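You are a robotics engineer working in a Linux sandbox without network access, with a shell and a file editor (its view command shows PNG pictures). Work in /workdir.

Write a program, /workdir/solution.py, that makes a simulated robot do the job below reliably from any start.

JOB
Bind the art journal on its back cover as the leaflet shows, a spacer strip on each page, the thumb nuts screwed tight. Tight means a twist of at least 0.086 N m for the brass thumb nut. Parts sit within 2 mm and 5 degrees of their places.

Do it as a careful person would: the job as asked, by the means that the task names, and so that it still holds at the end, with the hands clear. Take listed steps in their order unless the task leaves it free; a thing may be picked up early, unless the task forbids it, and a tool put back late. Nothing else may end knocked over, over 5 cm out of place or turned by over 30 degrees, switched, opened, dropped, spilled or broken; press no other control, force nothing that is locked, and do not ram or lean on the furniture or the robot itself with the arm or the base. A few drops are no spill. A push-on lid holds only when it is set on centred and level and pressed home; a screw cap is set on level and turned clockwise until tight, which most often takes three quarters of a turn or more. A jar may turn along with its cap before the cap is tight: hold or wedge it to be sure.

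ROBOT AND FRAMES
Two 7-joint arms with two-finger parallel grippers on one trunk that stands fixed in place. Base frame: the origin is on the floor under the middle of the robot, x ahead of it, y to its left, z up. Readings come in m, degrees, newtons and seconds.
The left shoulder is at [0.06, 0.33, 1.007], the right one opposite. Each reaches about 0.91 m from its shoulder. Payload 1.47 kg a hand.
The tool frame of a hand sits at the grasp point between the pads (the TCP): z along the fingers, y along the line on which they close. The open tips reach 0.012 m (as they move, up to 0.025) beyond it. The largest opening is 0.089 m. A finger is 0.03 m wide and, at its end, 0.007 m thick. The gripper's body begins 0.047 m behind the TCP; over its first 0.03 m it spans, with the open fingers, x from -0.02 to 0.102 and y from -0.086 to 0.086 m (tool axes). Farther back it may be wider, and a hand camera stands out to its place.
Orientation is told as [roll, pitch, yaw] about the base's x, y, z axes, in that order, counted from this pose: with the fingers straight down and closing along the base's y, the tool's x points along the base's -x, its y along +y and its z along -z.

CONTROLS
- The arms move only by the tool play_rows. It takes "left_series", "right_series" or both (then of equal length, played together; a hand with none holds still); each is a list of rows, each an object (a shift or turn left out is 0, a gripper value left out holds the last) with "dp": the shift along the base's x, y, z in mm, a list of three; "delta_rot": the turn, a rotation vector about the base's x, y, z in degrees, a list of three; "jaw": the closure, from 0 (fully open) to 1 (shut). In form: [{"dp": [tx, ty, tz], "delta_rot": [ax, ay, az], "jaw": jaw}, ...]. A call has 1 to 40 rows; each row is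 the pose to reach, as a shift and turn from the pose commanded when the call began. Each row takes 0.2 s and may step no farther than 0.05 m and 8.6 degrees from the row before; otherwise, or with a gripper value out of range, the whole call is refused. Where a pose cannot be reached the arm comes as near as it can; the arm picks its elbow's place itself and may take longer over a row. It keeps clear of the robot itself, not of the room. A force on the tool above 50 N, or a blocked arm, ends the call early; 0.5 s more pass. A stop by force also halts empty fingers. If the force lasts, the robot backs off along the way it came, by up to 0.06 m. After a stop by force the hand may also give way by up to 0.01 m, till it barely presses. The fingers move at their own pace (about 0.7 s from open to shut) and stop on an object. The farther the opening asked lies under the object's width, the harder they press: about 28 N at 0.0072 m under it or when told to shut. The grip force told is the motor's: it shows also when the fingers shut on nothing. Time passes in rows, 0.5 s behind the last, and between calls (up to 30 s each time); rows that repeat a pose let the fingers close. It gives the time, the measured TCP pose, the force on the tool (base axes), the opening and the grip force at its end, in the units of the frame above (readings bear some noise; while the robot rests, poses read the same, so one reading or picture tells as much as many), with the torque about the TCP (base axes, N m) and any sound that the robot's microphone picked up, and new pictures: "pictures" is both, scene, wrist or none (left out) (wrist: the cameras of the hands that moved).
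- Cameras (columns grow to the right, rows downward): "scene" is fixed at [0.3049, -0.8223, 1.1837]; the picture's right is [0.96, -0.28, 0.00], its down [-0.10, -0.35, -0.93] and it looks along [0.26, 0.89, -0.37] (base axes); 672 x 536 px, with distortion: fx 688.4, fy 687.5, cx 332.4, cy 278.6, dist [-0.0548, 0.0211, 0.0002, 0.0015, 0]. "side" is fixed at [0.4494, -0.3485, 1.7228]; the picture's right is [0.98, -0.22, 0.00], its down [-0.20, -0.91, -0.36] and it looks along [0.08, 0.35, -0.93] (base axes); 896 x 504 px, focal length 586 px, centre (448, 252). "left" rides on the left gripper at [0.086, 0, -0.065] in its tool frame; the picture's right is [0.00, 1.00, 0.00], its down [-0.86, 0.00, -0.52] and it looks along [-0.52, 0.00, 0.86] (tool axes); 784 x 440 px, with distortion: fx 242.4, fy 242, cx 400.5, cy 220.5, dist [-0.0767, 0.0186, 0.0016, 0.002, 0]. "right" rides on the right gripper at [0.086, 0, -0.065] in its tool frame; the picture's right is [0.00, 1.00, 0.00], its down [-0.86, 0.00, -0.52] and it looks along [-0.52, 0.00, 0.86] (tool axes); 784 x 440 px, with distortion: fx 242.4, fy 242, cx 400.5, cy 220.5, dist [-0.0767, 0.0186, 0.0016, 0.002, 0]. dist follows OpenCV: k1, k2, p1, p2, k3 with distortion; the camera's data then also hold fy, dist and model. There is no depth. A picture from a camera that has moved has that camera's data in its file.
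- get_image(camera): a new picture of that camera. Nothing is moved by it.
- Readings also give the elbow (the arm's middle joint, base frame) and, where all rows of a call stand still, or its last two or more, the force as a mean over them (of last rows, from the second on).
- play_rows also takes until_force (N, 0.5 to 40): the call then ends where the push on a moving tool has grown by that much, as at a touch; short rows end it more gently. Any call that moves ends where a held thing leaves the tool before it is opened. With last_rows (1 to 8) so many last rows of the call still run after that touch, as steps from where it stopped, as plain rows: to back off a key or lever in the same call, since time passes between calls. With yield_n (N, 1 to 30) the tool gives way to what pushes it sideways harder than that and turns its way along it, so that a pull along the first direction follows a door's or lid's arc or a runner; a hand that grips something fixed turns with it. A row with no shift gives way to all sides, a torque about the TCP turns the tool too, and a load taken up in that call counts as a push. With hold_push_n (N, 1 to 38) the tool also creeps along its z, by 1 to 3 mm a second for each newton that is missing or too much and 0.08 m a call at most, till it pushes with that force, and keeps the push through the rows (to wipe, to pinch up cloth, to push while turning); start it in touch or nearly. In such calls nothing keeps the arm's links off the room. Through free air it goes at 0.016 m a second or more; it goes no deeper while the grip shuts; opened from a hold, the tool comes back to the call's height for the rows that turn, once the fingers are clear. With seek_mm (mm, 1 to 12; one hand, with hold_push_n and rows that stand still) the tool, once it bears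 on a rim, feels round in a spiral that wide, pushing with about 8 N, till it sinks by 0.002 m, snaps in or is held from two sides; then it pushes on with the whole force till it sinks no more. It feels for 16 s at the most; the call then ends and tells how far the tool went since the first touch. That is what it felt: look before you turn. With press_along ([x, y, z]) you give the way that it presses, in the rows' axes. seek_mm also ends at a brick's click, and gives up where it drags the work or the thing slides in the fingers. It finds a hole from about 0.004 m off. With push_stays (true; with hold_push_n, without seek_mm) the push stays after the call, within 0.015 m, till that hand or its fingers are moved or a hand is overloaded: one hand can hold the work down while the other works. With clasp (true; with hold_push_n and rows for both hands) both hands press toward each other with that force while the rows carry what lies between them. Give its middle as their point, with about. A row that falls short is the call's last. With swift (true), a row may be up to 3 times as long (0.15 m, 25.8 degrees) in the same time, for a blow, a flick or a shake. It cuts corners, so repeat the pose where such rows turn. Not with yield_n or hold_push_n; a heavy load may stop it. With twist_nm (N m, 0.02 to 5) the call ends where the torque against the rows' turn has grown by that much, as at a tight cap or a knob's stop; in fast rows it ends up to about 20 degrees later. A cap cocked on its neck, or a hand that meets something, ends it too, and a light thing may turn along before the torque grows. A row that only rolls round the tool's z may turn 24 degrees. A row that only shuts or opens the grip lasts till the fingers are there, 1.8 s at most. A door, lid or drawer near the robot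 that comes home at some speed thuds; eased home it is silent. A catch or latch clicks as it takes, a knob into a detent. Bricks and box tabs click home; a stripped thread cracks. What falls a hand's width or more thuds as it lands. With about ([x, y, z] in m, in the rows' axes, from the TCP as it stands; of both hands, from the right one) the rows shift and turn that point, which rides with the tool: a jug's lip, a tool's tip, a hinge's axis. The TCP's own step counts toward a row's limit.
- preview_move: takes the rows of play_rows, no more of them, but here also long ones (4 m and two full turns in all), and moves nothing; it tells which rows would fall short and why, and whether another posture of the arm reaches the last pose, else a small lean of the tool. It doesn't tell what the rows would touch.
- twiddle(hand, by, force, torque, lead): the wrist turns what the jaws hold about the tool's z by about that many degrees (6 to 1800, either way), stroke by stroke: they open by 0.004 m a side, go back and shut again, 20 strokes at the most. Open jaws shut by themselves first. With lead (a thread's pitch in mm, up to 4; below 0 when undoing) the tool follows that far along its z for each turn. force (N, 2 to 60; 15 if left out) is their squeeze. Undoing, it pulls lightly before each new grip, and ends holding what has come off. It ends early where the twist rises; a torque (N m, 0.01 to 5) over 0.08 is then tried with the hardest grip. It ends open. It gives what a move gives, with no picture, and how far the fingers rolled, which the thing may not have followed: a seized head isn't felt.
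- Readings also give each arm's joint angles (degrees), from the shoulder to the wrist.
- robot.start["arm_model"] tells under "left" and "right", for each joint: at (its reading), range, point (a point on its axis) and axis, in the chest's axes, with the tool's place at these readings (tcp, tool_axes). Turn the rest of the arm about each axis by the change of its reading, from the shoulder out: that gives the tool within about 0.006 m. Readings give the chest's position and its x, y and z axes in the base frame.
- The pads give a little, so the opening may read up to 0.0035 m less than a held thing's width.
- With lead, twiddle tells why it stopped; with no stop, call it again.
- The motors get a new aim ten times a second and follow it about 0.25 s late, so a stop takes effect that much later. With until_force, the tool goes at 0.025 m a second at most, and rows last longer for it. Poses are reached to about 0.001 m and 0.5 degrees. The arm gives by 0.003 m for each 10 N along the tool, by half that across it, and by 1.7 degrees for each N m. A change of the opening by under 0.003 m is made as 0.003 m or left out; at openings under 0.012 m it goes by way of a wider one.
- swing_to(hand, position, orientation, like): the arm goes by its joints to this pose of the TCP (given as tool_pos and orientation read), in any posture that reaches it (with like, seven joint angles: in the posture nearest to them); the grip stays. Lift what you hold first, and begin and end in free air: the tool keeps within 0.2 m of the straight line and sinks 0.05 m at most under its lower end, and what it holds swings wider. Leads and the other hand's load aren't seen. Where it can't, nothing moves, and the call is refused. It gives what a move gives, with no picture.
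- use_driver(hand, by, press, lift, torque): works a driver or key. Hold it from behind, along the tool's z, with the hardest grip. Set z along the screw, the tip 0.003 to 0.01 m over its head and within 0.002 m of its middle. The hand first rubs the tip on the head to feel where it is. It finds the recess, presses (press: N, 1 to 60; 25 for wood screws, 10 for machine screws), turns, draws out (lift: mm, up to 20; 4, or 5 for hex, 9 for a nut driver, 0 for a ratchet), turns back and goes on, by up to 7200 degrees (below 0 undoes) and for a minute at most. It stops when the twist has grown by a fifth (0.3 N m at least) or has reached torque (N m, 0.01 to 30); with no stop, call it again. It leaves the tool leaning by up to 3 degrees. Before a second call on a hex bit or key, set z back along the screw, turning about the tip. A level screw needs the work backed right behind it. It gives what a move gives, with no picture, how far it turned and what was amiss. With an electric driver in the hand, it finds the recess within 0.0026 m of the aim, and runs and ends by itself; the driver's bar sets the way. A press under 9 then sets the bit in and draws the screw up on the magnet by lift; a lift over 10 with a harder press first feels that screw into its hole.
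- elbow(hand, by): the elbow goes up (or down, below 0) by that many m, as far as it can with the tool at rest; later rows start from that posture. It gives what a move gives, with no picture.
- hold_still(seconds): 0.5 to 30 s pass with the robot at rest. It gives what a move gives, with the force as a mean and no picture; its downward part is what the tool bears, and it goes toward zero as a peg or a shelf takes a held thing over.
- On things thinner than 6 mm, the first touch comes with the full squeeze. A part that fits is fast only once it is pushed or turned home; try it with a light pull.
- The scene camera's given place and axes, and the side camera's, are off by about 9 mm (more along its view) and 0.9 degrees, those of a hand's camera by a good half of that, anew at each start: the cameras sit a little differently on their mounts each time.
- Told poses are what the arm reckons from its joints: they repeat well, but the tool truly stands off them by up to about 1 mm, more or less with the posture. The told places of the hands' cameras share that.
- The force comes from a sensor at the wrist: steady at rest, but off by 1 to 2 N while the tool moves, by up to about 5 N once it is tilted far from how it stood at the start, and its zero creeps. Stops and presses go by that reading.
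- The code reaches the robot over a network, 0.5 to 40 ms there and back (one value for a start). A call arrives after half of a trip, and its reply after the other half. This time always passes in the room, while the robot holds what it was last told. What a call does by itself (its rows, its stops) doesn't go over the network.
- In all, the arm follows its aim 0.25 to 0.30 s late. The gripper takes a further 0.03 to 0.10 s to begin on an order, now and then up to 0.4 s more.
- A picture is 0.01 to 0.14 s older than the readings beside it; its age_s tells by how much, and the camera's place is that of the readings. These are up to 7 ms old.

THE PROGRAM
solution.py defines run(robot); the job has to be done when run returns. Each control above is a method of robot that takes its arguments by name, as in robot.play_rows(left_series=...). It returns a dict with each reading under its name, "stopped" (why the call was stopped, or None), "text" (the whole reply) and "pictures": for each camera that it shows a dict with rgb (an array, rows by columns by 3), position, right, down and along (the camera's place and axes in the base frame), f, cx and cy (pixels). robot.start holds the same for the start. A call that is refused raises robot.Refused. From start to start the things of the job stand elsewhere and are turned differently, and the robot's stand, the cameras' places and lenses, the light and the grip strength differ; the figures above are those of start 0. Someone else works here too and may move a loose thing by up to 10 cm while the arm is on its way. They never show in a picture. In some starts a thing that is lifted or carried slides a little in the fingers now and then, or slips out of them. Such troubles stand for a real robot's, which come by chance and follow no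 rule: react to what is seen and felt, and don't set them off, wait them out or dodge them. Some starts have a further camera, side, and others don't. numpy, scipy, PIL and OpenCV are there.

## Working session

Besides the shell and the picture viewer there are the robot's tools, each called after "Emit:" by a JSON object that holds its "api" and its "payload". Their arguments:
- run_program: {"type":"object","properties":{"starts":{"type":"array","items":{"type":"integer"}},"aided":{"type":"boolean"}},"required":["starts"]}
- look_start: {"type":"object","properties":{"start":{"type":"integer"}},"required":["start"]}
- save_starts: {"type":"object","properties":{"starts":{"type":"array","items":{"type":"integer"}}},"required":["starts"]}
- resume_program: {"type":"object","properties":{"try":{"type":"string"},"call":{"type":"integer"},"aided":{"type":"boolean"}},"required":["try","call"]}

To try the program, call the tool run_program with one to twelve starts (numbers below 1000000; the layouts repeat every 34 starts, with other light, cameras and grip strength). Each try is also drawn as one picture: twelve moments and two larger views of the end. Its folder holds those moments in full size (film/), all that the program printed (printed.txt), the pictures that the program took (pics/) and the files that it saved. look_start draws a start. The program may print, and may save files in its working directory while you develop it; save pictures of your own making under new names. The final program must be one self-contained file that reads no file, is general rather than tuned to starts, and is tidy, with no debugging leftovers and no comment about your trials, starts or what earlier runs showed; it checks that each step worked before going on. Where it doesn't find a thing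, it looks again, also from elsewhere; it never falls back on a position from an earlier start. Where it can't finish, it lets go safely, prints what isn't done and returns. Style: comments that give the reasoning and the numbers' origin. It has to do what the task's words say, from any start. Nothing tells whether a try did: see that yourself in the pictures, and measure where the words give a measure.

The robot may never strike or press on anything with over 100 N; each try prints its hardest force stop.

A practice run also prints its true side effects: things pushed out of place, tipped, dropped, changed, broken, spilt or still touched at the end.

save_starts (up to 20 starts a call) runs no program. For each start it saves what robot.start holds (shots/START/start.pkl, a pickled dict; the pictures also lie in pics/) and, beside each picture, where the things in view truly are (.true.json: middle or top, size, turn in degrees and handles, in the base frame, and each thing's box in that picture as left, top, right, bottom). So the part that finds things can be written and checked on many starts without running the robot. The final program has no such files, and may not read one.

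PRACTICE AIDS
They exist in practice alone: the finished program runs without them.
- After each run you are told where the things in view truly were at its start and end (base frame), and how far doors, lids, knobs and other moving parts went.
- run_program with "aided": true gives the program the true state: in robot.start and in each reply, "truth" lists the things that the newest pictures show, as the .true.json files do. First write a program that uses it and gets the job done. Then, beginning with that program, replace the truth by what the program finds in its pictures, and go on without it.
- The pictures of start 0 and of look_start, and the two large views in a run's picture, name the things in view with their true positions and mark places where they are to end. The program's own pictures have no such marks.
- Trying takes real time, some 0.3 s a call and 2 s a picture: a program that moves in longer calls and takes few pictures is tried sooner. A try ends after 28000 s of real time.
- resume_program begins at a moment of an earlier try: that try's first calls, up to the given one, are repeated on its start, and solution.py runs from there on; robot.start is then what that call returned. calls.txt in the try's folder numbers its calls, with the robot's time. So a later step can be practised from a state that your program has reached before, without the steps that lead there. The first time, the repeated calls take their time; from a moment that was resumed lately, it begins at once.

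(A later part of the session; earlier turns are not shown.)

```bash
cd /workdir && wc -l src/*.py && cat src/head.py src/geometry.py src/kit.py src/gripper.py
```

```text
  124 src/camera.py
   67 src/geometry.py
  147 src/gripper.py
    9 src/head.py
  333 src/job.py
   32 src/kit.py
   93 src/plan.py
   76 src/room.py
   76 src/survey.py
  195 src/vision.py
 1152 total
from collections import namedtuple
from functools import cache, cached_property
from itertools import combinations, product

import cv2
import numpy as np
from scipy.ndimage import binary_fill_holes
from scipy.optimize import least_squares
from scipy.spatial.transform import Rotation as Rot
# ---------------------------------------------------------------------------------------------
# Poses are 4 x 4 matrices in the base frame; lengths in m, angles in degrees.
# ---------------------------------------------------------------------------------------------
X, Y, Z = np.eye(3)


def unit(v):
    return v / np.linalg.norm(v, axis=-1, keepdims=True)


def wrap(degrees):
    return (degrees + 180.0) % 360.0 - 180.0


def azimuth(v):
    return np.degrees(np.arctan2(v[..., 1], v[..., 0]))


def ramp(value, zero, one):
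    return np.clip((value - zero) / (one - zero), 0.0, 1.0)


def shift(*xyz):
    pose = np.eye(4)
    pose[:3, 3] = np.ravel(xyz)
    return pose


def turn(axis, degrees=1.0):
    pose = np.eye(4)
    pose[:3, :3] = cv2.Rodrigues(np.radians(np.multiply(axis, float(degrees))))[0]
    return pose


def turn_between(start, end):
    return Rot.from_matrix(end[:3, :3] @ start[:3, :3].T).as_rotvec(degrees=True)


def apply(pose, points):
    return points @ pose[:3, :3].T + pose[:3, 3]


def invert(pose):
    return np.linalg.inv(pose)


def tilt(pose):
    return np.degrees(np.arccos(np.clip(pose[2, 2], -1, 1)))


def level(pose):
    return shift(pose[:3, 3]) @ turn(Z, azimuth(pose[:3, 0]))


def distance(a, b):
    return np.linalg.norm(a[:3, 3] - b[:3, 3])


def circle(radius, z, count=48):
    angles = np.linspace(0, 2 * np.pi, count, endpoint=False)
    return np.c_[radius * np.cos(angles), radius * np.sin(angles), np.full(count, z)]


def corners_of(length, width, height, is_round=False):
    if is_round:
        return np.r_[circle(width / 2, height), circle(width / 2, 0)]
    return np.array(list(product((-0.5, 0.5), (-0.5, 0.5), (0, 1)))) * (length, width, height)
# ---------------------------------------------------------------------------------------------
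# The kit. Sizes are the parts' own, in m. A part's frame sits at the middle of its underside,
# x along its length, y toward the spine, z up; `spine` is how far its holes lie off the middle.
# A tint is (log red/green, log blue/green, log green) against the pale board in the same picture,
# which cancels light and colour cast; the bounds are drawn halfway to the next colour on the table.
# ---------------------------------------------------------------------------------------------
Kind = namedtuple("Kind", "name length width thick spine tint round")
BACK = Kind("back cover", 0.126, 0.058, 0.003, 0.019, ((-0.44, -0.13), (0.38, 0.95), (-4, -0.7)), False)
FRONT = BACK._replace(name="front cover")
BLUE = Kind("blue page", 0.120, 0.055, 0.0023, 0.0185, ((-3, -0.42), (0.35, 3), (-3, 1)), False)
YELLOW = BLUE._replace(name="yellow page", tint=((-0.25, 0.28), (-6, -0.55), (-1.6, 1)))
GREEN = BLUE._replace(name="green page", tint=((-3, -0.25), (-0.9, -0.05), (-3, 1)))
PINK = BLUE._replace(name="pink page", tint=((0.24, 3), (0.28, 3), (-3, 1)))
STRIP = Kind("spacer strip", 0.120, 0.015, 0.003, 0.0, ((0.09, 0.32), (-0.25, 0.13), (-2.2, -0.15)), False)
WASHER = Kind("washer", 0.019, 0.019, 0.003, 0.0, ((-0.26, -0.06), (0.13, 0.44), (-1.3, 1)), True)
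NUT = Kind("thumb nut", 0.018, 0.018, 0.010, 0.0, ((-0.2, 0.8), (-3, -0.33), (-3, 1)), True)
PAGES = (BLUE, YELLOW, GREEN, PINK)
GOLD = ((-0.2, 0.2), (-3, -0.33), (-3, 1))     # a nut's top; its wall mirrors the reddish wood
PALE = ((-0.09, 0.085), (-0.12, 0.13), (-1.2, 0.4))   # the boards, as against the orange table

# The leaflet's steps 2 to 12, from the back cover up.
STEPS = (BLUE, STRIP, YELLOW, STRIP, GREEN, STRIP, PINK, STRIP, FRONT, WASHER, WASHER, NUT, NUT)

HOLE = 0.006          # the holes' diameter; the posts are 5 mm thick and 3.2 mm at the tip
POSTS = (-0.042, 0.042)
POST_TOP = 0.038      # above the back cover's underside
NUT_SINKS = 0.003     # a nut slips this far over the tip before its thread begins
PITCH = 0.0008
ART = 0.003           # the collage on a page and the dome on a nut stand this much higher at most
REST = 0.008          # the parts and the back cover lie this high above the board, on small rests
BOARD = 0.009         # the board's thickness
LEAFLET = (0.420, 0.297)   # A3
# ---------------------------------------------------------------------------------------------
# The hands. A hand's pose is thought of as the bearing of its camera from the TCP (0 is away
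# from the robot) with the fingers straight down, followed by a lean about a level axis.
# ---------------------------------------------------------------------------------------------
WIDEST = 0.089
DOWN = turn(X, 180)          # fingers down, camera at bearing 0
TOLD_ZERO = turn(Y, 180)     # the pose that orientations are told from


def tip_length(opening):
    """How far the fingertips reach beyond the TCP (found by touch): they swing on a linkage."""
    return np.interp(opening, [0, 0.018, 0.036, 0.055, 0.071, 0.089], [0.0245, 0.0254, 0.0247, 0.0222, 0.0187, 0.0124])


def hand_bodies(opening):
    """Corners of the convex bodies that a hand's own camera sees, in the tool frame: pads, links, palm."""
    tip, half = tip_length(opening), opening / 2
    pad = [(x, half + y, tip - z) for x in (-0.015, 0.015) for y, z in ((0, 0), (0.006, 0), (0, 0.038), (0.012, 0.038))]
    link = [(x, y, z) for x in (-0.014, 0.014)
            for y, z in ((half + 0.004, tip - 0.035), (half + 0.022, tip - 0.040), (0.012, -0.065), (0.066 + 0.45 * half, -0.065))]
    palm = [(x * wide, y, z) for x in (-1, 1) for y in (-0.055, 0.055) for wide, z in ((0.026, -0.047), (0.031, -0.07))]
    return [np.array(body) * (1, side, 1) for body in (pad, link) for side in (1, -1)] + [np.array(palm)]


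@cache
def hand_points(opening):
    """Points about 5 mm apart on those bodies, on the camera, on the box at the hand's back and on the wrist."""
    boxes = [((0.070, 0.104), (-0.015, 0.015), (-0.047, -0.082)), ((-0.063, -0.03), (-0.02, 0.02), (-0.075, -0.115))]
    points = np.vstack([np.linspace(a, b, 2 + int(np.linalg.norm(a - b) / 0.005))
                        for body in hand_bodies(opening) + [np.array(list(product(*box))) for box in boxes]
                        for a, b in combinations(body, 2) if np.sum(abs(a - b) > 1e-6) <= 2])
    wrist = [circle(0.045, z, 16) for z in np.linspace(-0.10, -0.28, 7)]
    return np.vstack([points[np.unique(np.round(points / 0.003), axis=0, return_index=True)[1]], *wrist])


def hand_pose(position, bearing, lean=(0, 0, 0)):
    return shift(position) @ turn(lean) @ turn(Z, bearing) @ DOWN


def bearing_and_lean(pose):
    normal = np.cross(-Z, pose[:3, 2])
    lean = normal / max(np.linalg.norm(normal), 1e-9) * (180 - tilt(pose))
    return azimuth((turn(-lean) @ pose)[:3, 0]), lean


def glide(start, end, bearing=None, step=0.04):
    """Poses along the straight way, `step` m and 8 degrees apart at most (a row may take 50 mm and 8.6).

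    The camera never swings through bearing 180, where the last joint has its stop.
    """
    (from_bearing, from_lean), (to_bearing, to_lean) = bearing_and_lean(start), bearing_and_lean(end)
    a = np.r_[start[:3, 3], from_bearing if bearing is None else bearing, from_lean]
    b = np.r_[end[:3, 3], to_bearing, to_lean]
    count = max(np.linalg.norm((b - a)[:3]) / step, (abs(b[3] - a[3]) + np.linalg.norm((b - a)[4:])) / 8, 1)
    return [hand_pose(v[:3], v[3], v[4:]) for v in np.linspace(a, b, int(np.ceil(count)) + 1)[1:]]


class Hand:
    def __init__(self, robot, name):
        self.robot, self.name, self.reading = robot, name, robot.start
        self.side = 1 if name == "left" else -1
        arm = robot.start["arm_model"][name]
        shoulder, elbow, wrist = (np.array(arm["point"][joint]) for joint in (0, 3, 4))
        self.shoulder = shoulder + robot.start["chest position"]
        self.arm_length = np.linalg.norm(elbow - shoulder) + np.linalg.norm(wrist - elbow)
        along = self.measured[:3, 2]
        self.wrist_behind = (arm["tcp"] - wrist) @ along
        self.wrist_beside = np.linalg.norm(np.cross(arm["tcp"] - wrist, along))
        self.aim, self.readings_taken = self.measured, 1
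        wound = self.side * self.read("joint angles")[6]   # tells from which side the camera came to face the robot
        self.bearing = wound + wrap(bearing_and_lean(self.aim)[0] - wound)
        self.opening = WIDEST
        self.mount = np.zeros(6)
        # Out of the other arm's way: at shoulder height, a forearm ahead and a little outward.
        self.parking = hand_pose(self.shoulder + (0.33, 0.06 * self.side, 0), -90 * self.side)

    def read(self, key):
        return np.array(self.reading[f"{self.name}_{key}"])

    @property
    def measured(self):
        pose = shift(self.read("tool_pos"))
        pose[:3, :3] = Rot.from_euler("xyz", self.read("orientation"), degrees=True).as_matrix()
        return pose @ TOLD_ZERO

    def spare_reach(self, pose):
        """By how many m the arm is longer than this pose needs; below 0 it falls short.

        The wrist joint can lie anywhere on a circle round the tool's axis. A pose with the camera
        within 40 degrees of facing the shoulder is too near the last joint's stop and counts as out of reach.
        """
        outward = pose[:3, 3] - self.shoulder
        bearing = bearing_and_lean(pose)[0]
        if abs(bearing - azimuth(outward)) > 140 or abs(bearing) > 170:
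            return -1.0
        along = outward @ pose[:3, 2] - self.wrist_behind
        across = np.linalg.norm(np.cross(outward, pose[:3, 2])) - self.wrist_beside
        return self.arm_length - np.hypot(along, across)

    def play(self, poses, opening=None, **options):
        """Go through the poses, a row each. Returns why the arm was stopped, or None."""
        for first in range(0, len(poses), 40):
            chunk = poses[first:first + 40]
            rows = [{"dp": list(1000 * (pose[:3, 3] - self.aim[:3, 3])), "delta_rot": list(turn_between(self.aim, pose))}
                    for pose in chunk]
            if opening is not None:
                self.opening = min(opening, WIDEST)
                rows[0]["jaw"] = 1 - self.opening / WIDEST
            self.reading = self.robot.play_rows(**{f"{self.name}_series": rows}, **options)
            stopped = self.reading["stopped"]
            self.follow(chunk, stopped or "hold_push_n" in options)
            if stopped:
                return stopped
        return None

    def follow(self, poses, diverted):
        """Keep track of the commanded pose, which the rows count from and no reading tells.

        A move ends some 0.4 mm off it at random, so readings are averaged in; where the robot
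        itself has changed the aim, the average starts anew.
        """
        measured = self.measured
        off, turned = measured[:3, 3] - poses[-1][:3, 3], turn_between(poses[-1], measured)
        astray = diverted or np.linalg.norm(off) > 0.0025 or np.linalg.norm(turned) > 1.5
        self.readings_taken = 1 if astray else min(self.readings_taken + 1, 8)
        self.aim = turn(turned / self.readings_taken) @ poses[-1]
        self.aim[:3, 3] = poses[-1][:3, 3] + off / self.readings_taken
        for pose in poses + [self.aim]:
            self.bearing += wrap(bearing_and_lean(pose)[0] - self.bearing)

    def move(self, pose, opening=None, step=0.04, **options):
        return self.play(glide(self.aim, pose, self.bearing, step), opening, **options)

    def rise(self, by, **options):
        return self.move(shift(0, 0, by) @ self.aim, **options)

    def set_jaws(self, opening):
        """Open or shut on the spot; 0 grips with the full 28 N."""
        return self.play([self.aim] * 2, opening)

    def view(self, picture):
        return View(picture, [apply(self.measured, body) for body in hand_bodies(self.read("gripper_width"))], self.mount)

    def look(self):
        """A picture with the arm at rest: pictures are older than the pose told with them."""
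        self.reading = self.robot.hold_still(seconds=0.5)
        return self.view(self.robot.get_image(camera=self.name)["pictures"][self.name])
```

```bash
cd /workdir && cat src/camera.py src/vision.py
```

```text
BOARD_TINT = (0.23, -0.46, 5.0)   # the board's own tint, before a camera's cast and exposure


def mean_seen(values):
    values = np.ravel(values)
    return np.nanmean(values) if np.isfinite(values).any() else np.nan


class View:
    """One picture, the place of the camera that took it, and the convex bodies of the hand that hide part of it."""

    def __init__(self, picture, bodies=(), mount=np.zeros(6)):
        self.rgb = picture["rgb"]
        self.focal = np.array([picture["f"], picture.get("fy") or picture["f"]])
        self.centre = np.array([picture["cx"], picture["cy"]])
        self.dist = np.array(picture.get("dist") if picture.get("dist") is not None else np.zeros(5), float)
        self.origin = np.array(picture["position"], float)
        self.axes = Rot.from_matrix(np.transpose([picture[k] for k in ("right", "down", "along")])).as_matrix()
        self.bodies, self.alike = bodies, {}
        self.remount(mount)

    def remount(self, mount):
        """Correct the camera's pose by a shift and a rotation vector in its own axes."""
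        self.origin = self.origin + self.axes @ mount[:3]
        self.axes = self.axes @ Rot.from_rotvec(mount[3:]).as_matrix()
        hidden = np.zeros(self.rgb.shape[:2], np.uint8)
        for corners in self.bodies:
            cv2.fillConvexPoly(hidden, cv2.convexHull(self.project(corners).round().astype(np.int32)), 1)
        self.hidden = cv2.dilate(hidden, np.ones((3, 3), np.uint8))

    def sample(self, image, pixels):
        """Values of an image of this view at pixels; NaN outside it and behind the hand."""
        u, v = pixels.astype(np.float32).transpose(2, 0, 1)
        values = cv2.remap(image, u, v, cv2.INTER_LINEAR)
        values[cv2.remap(self.hidden, u, v, cv2.INTER_NEAREST, borderValue=1) > 0] = np.nan
        return values

    @cached_property
    def colour(self):
        return cv2.GaussianBlur(self.rgb.astype(np.float32), (0, 0), 0.6)

    @cached_property
    def tint(self):
        red, green, blue = np.log(self.colour + 4).transpose(2, 0, 1)
        tint = np.dstack([red - green, blue - green, green])
        some, board = tint[::3, ::3].reshape(-1, 3), np.array(BOARD_TINT)
        for spread in (0.13, 0.08, 0.06):
            alike = some[np.hypot(some[:, 0] - board[0], (some[:, 1] - board[1]) / 1.5) < spread]
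            if len(alike) > 50:
                board = np.median(alike[alike[:, 2] >= np.percentile(alike[:, 2], 70)], axis=0)
        return tint - board.astype(np.float32)

    def likeness(self, bounds):
        """0 to 1 for each pixel: does its tint lie within these (softened) bounds?"""
        if bounds not in self.alike:
            alike = np.ones(self.hidden.shape, np.float32)
            for channel, (low, high) in zip(self.tint.transpose(2, 0, 1), bounds):
                for bound, inward in ((low, 1), (high, -1)):
                    soft = inward * (0.025 + 0.12 * abs(bound))
                    alike *= ramp(channel, bound - soft, bound + soft)
            if bounds in (NUT.tint, GOLD):   # the highlight on brass has the colour of the lamp
                alike[binary_fill_holes(alike > 0.5) & (self.tint[..., 2] > 0)] = 1.0
            self.alike[bounds] = alike
        return self.alike[bounds]

    def share(self, bounds, points):
        """How much of what shows at these points has this tint; NaN if none of them shows."""
        return mean_seen(self.sample(self.likeness(bounds), self.project(points)[None]))

    def project(self, points):
        local = (points - self.origin) @ self.axes
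        xy = np.clip(local[..., :2] / np.maximum(local[..., 2:], 1e-4), -4.0, 4.0)
        x, y = xy[..., 0], xy[..., 1]
        k1, k2, p1, p2, k3 = self.dist
        r2 = x * x + y * y
        gain = 1 + r2 * (k1 + r2 * (k2 + r2 * k3))
        return np.stack([x * gain + 2 * p1 * x * y + p2 * (r2 + 2 * x * x),
                         y * gain + 2 * p2 * x * y + p1 * (r2 + 2 * y * y)], -1) * self.focal + self.centre

    def rays(self, pixels):
        """Unit rays through pixels, in the camera's own axes."""
        flat = cv2.undistortPointsIter(((pixels - self.centre) / self.focal)[:, None], np.eye(3), self.dist,
                                       None, None, (cv2.TERM_CRITERIA_COUNT, 30, 0))[:, 0]
        return unit(np.c_[flat, np.ones(len(flat))])


def calibrate(views):
    """Find how a hand camera really sits on its mount, from pictures of the still scene.

    Two rays to the same spot of texture must meet; the mount is chosen so that they do. Returns
    the mount's correction and the spots' places, or None if the pictures do not settle it.
    """
    sift = cv2.SIFT_create(contrastThreshold=0.015, enable_precise_upscale=True)
    features = []
    for view in views:
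        spots, marks = sift.detectAndCompute(cv2.cvtColor(view.rgb, cv2.COLOR_RGB2GRAY), 1 - view.hidden)
        features.append((view.rays(np.array([s.pt for s in spots])), marks))
    pairs = [(i, j, features[i][0][best.queryIdx], features[j][0][best.trainIdx])
             for i in range(len(views)) for j in range(i)
             for best, second in cv2.BFMatcher().knnMatch(features[i][1], features[j][1], k=2)
             if best.distance < 0.7 * second.distance]
    first, second, ray1, ray2 = map(np.array, zip(*pairs))
    origins, axes = np.array([v.origin for v in views]), np.array([v.axes for v in views])

    def meet(mount):
        origin, frame = origins + axes @ mount[:3], axes @ Rot.from_rotvec(mount[3:]).as_matrix()
        a, b = np.einsum("nij,nj->ni", frame[first], ray1), np.einsum("nij,nj->ni", frame[second], ray2)
        base, normal = origin[second] - origin[first], np.cross(a, b)
        sine = np.linalg.norm(normal, axis=1) + 1e-9
        far1, far2 = ((np.cross(base, r) * normal).sum(1) / sine ** 2 for r in (b, a))
        miss = (base * normal).sum(1) / sine / np.hypot(far1, far2) * views[0].focal[0]
        sound = (np.minimum(far1, far2) > 0.08) & (np.maximum(far1, far2) < 1.5) & (sine > 0.05)
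        return miss, sound, origin[first] + a * far1[:, None]

    mount = np.zeros(6)
    for pixels in (6.0, 1.5, 0.5):
        miss, sound, _ = meet(mount)
        keep = sound & (abs(miss) < 3 * pixels)
        fit = least_squares(lambda m: meet(m)[0][keep], mount, loss="cauchy", f_scale=pixels, x_scale=0.002)
        mount = fit.x
    miss, sound, places = meet(mount)
    keep = sound & (abs(miss) < 0.7)
    doubt = 0.4 * np.sqrt(np.diag(np.linalg.pinv(fit.jac.T @ fit.jac)))   # for rays good to 0.4 pixels
    return (mount, places[keep]) if keep.sum() > 100 and doubt[:3].max() < 0.0006 else None
def plan_view(views, tints, plane, half, cell):
    """Lay the views over one another on a plane. For each tint: +1 where it shows, -1 where not, 0 unseen."""
    xs, ys = (np.arange(-int(h / cell), int(h / cell) + 1) * cell for h in half)
    points = apply(plane, np.dstack([*np.meshgrid(xs, ys), np.zeros((len(ys), len(xs)))]))
    total, weights = np.zeros((len(tints), len(ys), len(xs)), np.float32), 1e-9
    for view in views:
        pixels, sight = view.project(points), view.origin - points
        shown = np.array([view.sample(view.likeness(tint), pixels) for tint in tints])
        # A view counts by the pixels that it spends on a cell.
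        weight = ~np.isnan(shown[0]) * view.focal[0] ** 2 * abs(sight @ plane[:3, 2]) / np.linalg.norm(sight, axis=2) ** 3
        total += (2 * np.nan_to_num(shown) - 1) * weight
        weights = weights + weight
    return (total / weights).astype(np.float32), points


def stencil(kind, degrees, cell):
    """Weights that sum to +1/2 over a part's outline and to -1/2 over a band around it."""
    band = max(0.004, 2 * cell)
    gap = kind.thick / 4   # seen at a slant, a thick part covers more than its footprint
    steps = int((np.hypot(kind.length, kind.width) / 2 + 2 * band) / cell)
    x, y = np.meshgrid(*[np.arange(-steps, steps + 1) * cell] * 2)
    if kind.round:
        outside = np.hypot(x, y) - kind.width / 2
    else:
        c, s = np.cos(np.radians(degrees)), np.sin(np.radians(degrees))
        outside = np.maximum(abs(c * x + s * y) - kind.length / 2, abs(c * y - s * x) - kind.width / 2)
    inner, near, far = (ramp(outside, limit + cell / 2, limit - cell / 2) for limit in (0, gap, gap + band))
    around = far - near
    return (inner / inner.sum() - around / around.sum()).astype(np.float32) / 2


def search(views, kind, centre, half, swing=90, cell=0.001, count=1):
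    """The best places for a part in the plane of pose `centre`, within `half` (m, along its x and y)
    and `swing` degrees of it, as (score, pose), the best first. An empty board scores 0, a perfect match 1."""
    to_top = shift(0, 0, kind.thick * (0.5 if kind is NUT else 1.0))
    margin = np.hypot(kind.length, kind.width) / 2 + 0.005
    (shown,), points = plan_view(views, [kind.tint], centre @ to_top, np.add(half, margin), cell)
    angles = [0.0] if kind.round else np.arange(-swing, swing + 1, 3.0)
    best, angle = np.full(shown.shape, -1.0), np.zeros(shown.shape)
    for degrees in angles:
        score = cv2.filter2D(shown, -1, stencil(kind, degrees, cell), borderType=cv2.BORDER_CONSTANT)
        angle[score > best] = degrees
        best = np.maximum(best, score)
    local = apply(invert(centre), points)
    best[(abs(local[..., :2]) > np.add(half, cell)).any(axis=2)] = -1.0
    found = []
    for _ in range(count):
        spot = np.unravel_index(np.argmax(best), best.shape)
        pose = centre @ shift(*local[spot][:2], 0) @ turn(Z, angle[spot])
        found.append((best[spot], pose))
        apart = abs(apply(invert(pose), points)[..., :2])
        best[(apart < 0.9 * np.array([kind.length, kind.width])).all(axis=2)] = -1.0
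    return found


def edges_of(kind, pose, view, hole=False):
    """Points on the edges that a part shows to this view (in the part's frame), the edges' outward
    normals in the picture, and on which of the part's four sides each point lies."""
    corners = corners_of(kind.length, kind.width, kind.thick, kind.round)
    local = (apply(pose, corners) - view.origin) @ view.axes
    hull = corners[cv2.convexHull((1000 * local[:, :2] / local[:, 2:]).astype(np.float32), returnPoints=False)[:, 0]]
    segments = list(zip(hull, np.roll(hull, -1, axis=0)))
    if kind is WASHER:   # the near rim of its top, and its hole, lie inside the silhouette
        eye, top = apply(invert(pose), view.origin), circle(kind.width / 2, kind.thick)
        segments += [(b, a) for a, b in zip(top, np.roll(top, -1, axis=0))
                     if unit(a[:2]) @ (eye - a)[:2] * kind.thick > 0.0012 * np.linalg.norm(eye)]
        if hole:
            rim = circle(HOLE / 2, kind.thick, 24)
            segments += list(zip(rim, np.roll(rim, -1, axis=0)))
    points, ahead = [], []
    for a, b in segments:
        length = np.linalg.norm(b - a)
        steps = max(30 if length > 0.014 else 1, round(length / 0.0015))   # a strip's short ends must count too
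        points += [a + (b - a) * (i + 0.5) / steps for i in range(steps)]
        ahead += [(b - a) / length * 1e-4] * steps
    points = np.array(points)
    along = unit(view.project(apply(pose, points + ahead)) - view.project(apply(pose, points)))
    sides = np.round(azimuth(points / (kind.length, kind.width, 1)) / 90) % 4
    return points, np.c_[along[:, 1], -along[:, 0]], sides


def sharpness(inner, outer):
    """The step in colour across an edge, as a share of the brightness there."""
    return np.linalg.norm(outer - inner, axis=-1) / ((inner + outer).mean(axis=-1) / 2 + 30)


def best_on_edges(view, kind, poses, handicaps, hole=False):
    """Of these neighbouring poses, the one whose edges lie on the sharpest steps of colour, side by side."""
    points, normals, sides = edges_of(kind, poses[np.argmin(handicaps)], view, hole)
    pixels = view.project(np.einsum("nij,mj->nmi", poses[:, :3, :3], points) + poses[:, None, :3, 3])
    sharp = np.nan_to_num(sharpness(*(view.sample(view.colour, pixels + k * normals) for k in (-0.7, 0.7))), nan=0.02)
    score = np.mean([(sharp / (sharp + 0.12))[:, sides == side].mean(axis=1) for side in range(4)], axis=0)
    return poses[np.argmax(score - handicaps)]


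def edge_offsets(view, kind, pixels, normals, window):
    """How far out along each normal the part's edge lies (pixels), and how clear it is (0 to 1; NaN unseen).

    The edge is the steepest change of colour, preferring one where the part's own hue ends.
    """
    steps = np.arange(-window - 3, window + 3.01, 0.5)
    line = pixels[:, None] + normals[:, None] * steps[:, None]
    colour, alike = view.sample(view.colour, line), view.sample(view.likeness(kind.tint), line)
    seen = ~np.isnan(alike[:, abs(steps) <= 1.5]).any(axis=1)
    span = len(steps) - 12

    def at(values, k):
        return values[:, 6 + k:6 + k + span]

    slope = np.nan_to_num(np.linalg.norm(at(colour, 1) - at(colour, -1), axis=2))
    slope /= np.nan_to_num(colour).mean(axis=(1, 2))[:, None] + 30
    ends = np.clip(sum(np.nan_to_num(at(alike, -k) - at(alike, k)) for k in (3, 4, 5, 6)) / 4, 0, 1)
    peak = (slope >= np.roll(slope, 1, axis=1)) & (slope > np.roll(slope, -1, axis=1))
    peak[:, [0, -1]] = False
    score = peak * slope / (slope + 0.08) * (0.25 + ends) * np.exp(-0.5 * (steps[6:-6] / (1.2 * window)) ** 2)
    rows, best = np.arange(len(pixels)), score.argmax(axis=1).clip(1, span - 2)
    before, top, after = (slope[rows, best + k] for k in (-1, 0, 1))
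    offset = steps[6 + best] + 0.25 * np.clip((after - before) / np.maximum(2 * top - before - after, 1e-6), -1, 1)
    clear = peak[rows, best] * ramp(top, 0.02, 0.06) * (0.6 + 0.4 * ramp(ends[rows, best], 0.1, 0.5))
    return offset, np.where(seen, clear, np.nan)


Fit = namedtuple("Fit", "pose support seen doubt bias")


def fit_outline(views, kind, pose, slack, windows=(7, 5, 3, 2, 1.5), hole=False):
    """Lay a part's outline on its edges in the views. `slack` is how far the pose may be off:
    along its own x, y, z (m) and about them (degrees). A seventh unknown takes up the fraction of a
    pixel by which blur moves all edges outward or inward."""
    def moved(x):
        return pose @ shift(x[:3]) @ turn(x[3:6])

    slack = np.r_[slack, 0.15]
    x, nudges = np.zeros(7), np.diag([1e-4] * 3 + [0.1] * 3 + [0])[:6]
    for window in windows:
        slopes, offsets, clear, sides = [], [], [], []
        for view in views:
            points, normals, side = edges_of(kind, moved(x), view, hole)
            pixels = view.project(apply(moved(x), points))
            offset, weight = edge_offsets(view, kind, pixels + x[6] * normals, normals, window)
            slopes.append(np.transpose([((view.project(apply(moved(x + n), points)) - pixels) * normals).sum(1) / n.max()
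                                        for n in nudges] + [np.ones(len(points))]))
            offsets.append(offset)
            clear.append(weight)
            sides.append(side)
        slopes, offsets, clear, sides = map(np.concatenate, (slopes, offsets, clear, sides))
        step = np.zeros(7)
        for width in np.linspace(1.0, 0.4, 6) * window:
            # Neighbouring points share their errors, so each counts as good to 1.5 pixels only.
            weight = np.nan_to_num(clear) / (1 + ((offsets - slopes @ step) / width) ** 2) ** 2 / 1.5 ** 2
            normal = slopes.T @ (slopes * weight[:, None]) + np.diag(slack ** -2.0)
            step = np.linalg.solve(normal, slopes.T @ (weight * offsets) - x / slack ** 2)
        x = x + step
    agree = clear * (abs(offsets - slopes @ step) < 0.8)
    seen = [agree[(sides == side) & ~np.isnan(agree)] for side in range(4)]
    support = np.array([a.mean() if len(a) >= 5 else np.nan for a in seen])
    return Fit(moved(x), support, np.mean(~np.isnan(agree)), np.sqrt(np.diag(np.linalg.inv(normal)))[:6], x[6])


def spine_side(views, kind, pose):
    """The pose or its half turn, whichever has the holes (on the back cover: the posts) where they show."""
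    def evidence(pose):
        if kind is BACK:
            shafts = np.array([(x, kind.spine, z) for x in POSTS for z in np.linspace(0.008, POST_TOP, 15)])
            return mean_seen([view.share(NUT.tint, apply(pose, shafts)) for view in views])
        return mean_seen([np.median(sharpness(*(view.sample(view.colour, view.project(apply(pose, ring))[None]) for ring in rings)))
                          for view in views for x in POSTS
                          for rings in [[circle(r * HOLE, kind.thick, 16) + (x, kind.spine, 0) for r in (0.25, 0.75)]]])

    other = pose @ turn(Z, 180)
    return other if kind.spine and evidence(other) > evidence(pose) + 0.2 else pose


def is_sure(fit):
    """Three sides of a part at least show an edge where the fitted outline runs."""
    return np.sum(fit.support > 0.35) >= min(3, np.isfinite(fit.support).sum()) >= 2


def see_held(view, grip, pose):
    """Where a part is between the pads. They fix it crosswise, but it may slide and tip between them."""
    kind, pivot = grip.kind, shift(grip.offset, 0, 0)
    tips, sinks = ([0], [0]) if kind.round else (np.arange(-8, 8.1), np.arange(-0.002, 0.0021, 0.001))
    grid = np.array(list(product(np.arange(-0.012, 0.0121, 0.0005), tips, sinks)))
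    poses = np.array([pose @ pivot @ shift(x, 0, z) @ turn(Y, tip) @ invert(pivot) for x, tip, z in grid])
    pose = best_on_edges(view, kind, poses, 0.04 * np.linalg.norm(grid / (0.012, 8, 0.003), axis=1), hole=True)
    return fit_outline([view], kind, pose, (0.002, 0.0005, 0.0005, 1, 1, 1), (2.5, 2, 1.5), hole=True)


def see_near(views, kind, pose, half, drops):
    """Fits for the likeliest places of a part within `half` (m) of a pose, on planes these `drops` below it."""
    swing = 9 if half < 0.01 else 90
    hits = [hit for drop in drops for hit in search(views, kind, shift(0, 0, -drop) @ level(pose), (half, half), swing, count=3)]
    for score, place in sorted(hits, key=lambda hit: -hit[0])[:5]:
        if score > 0.25:
            yield fit_outline(views, kind, place, (0.003, 0.003, 0.003, 0.5, 0.5, 2))
```

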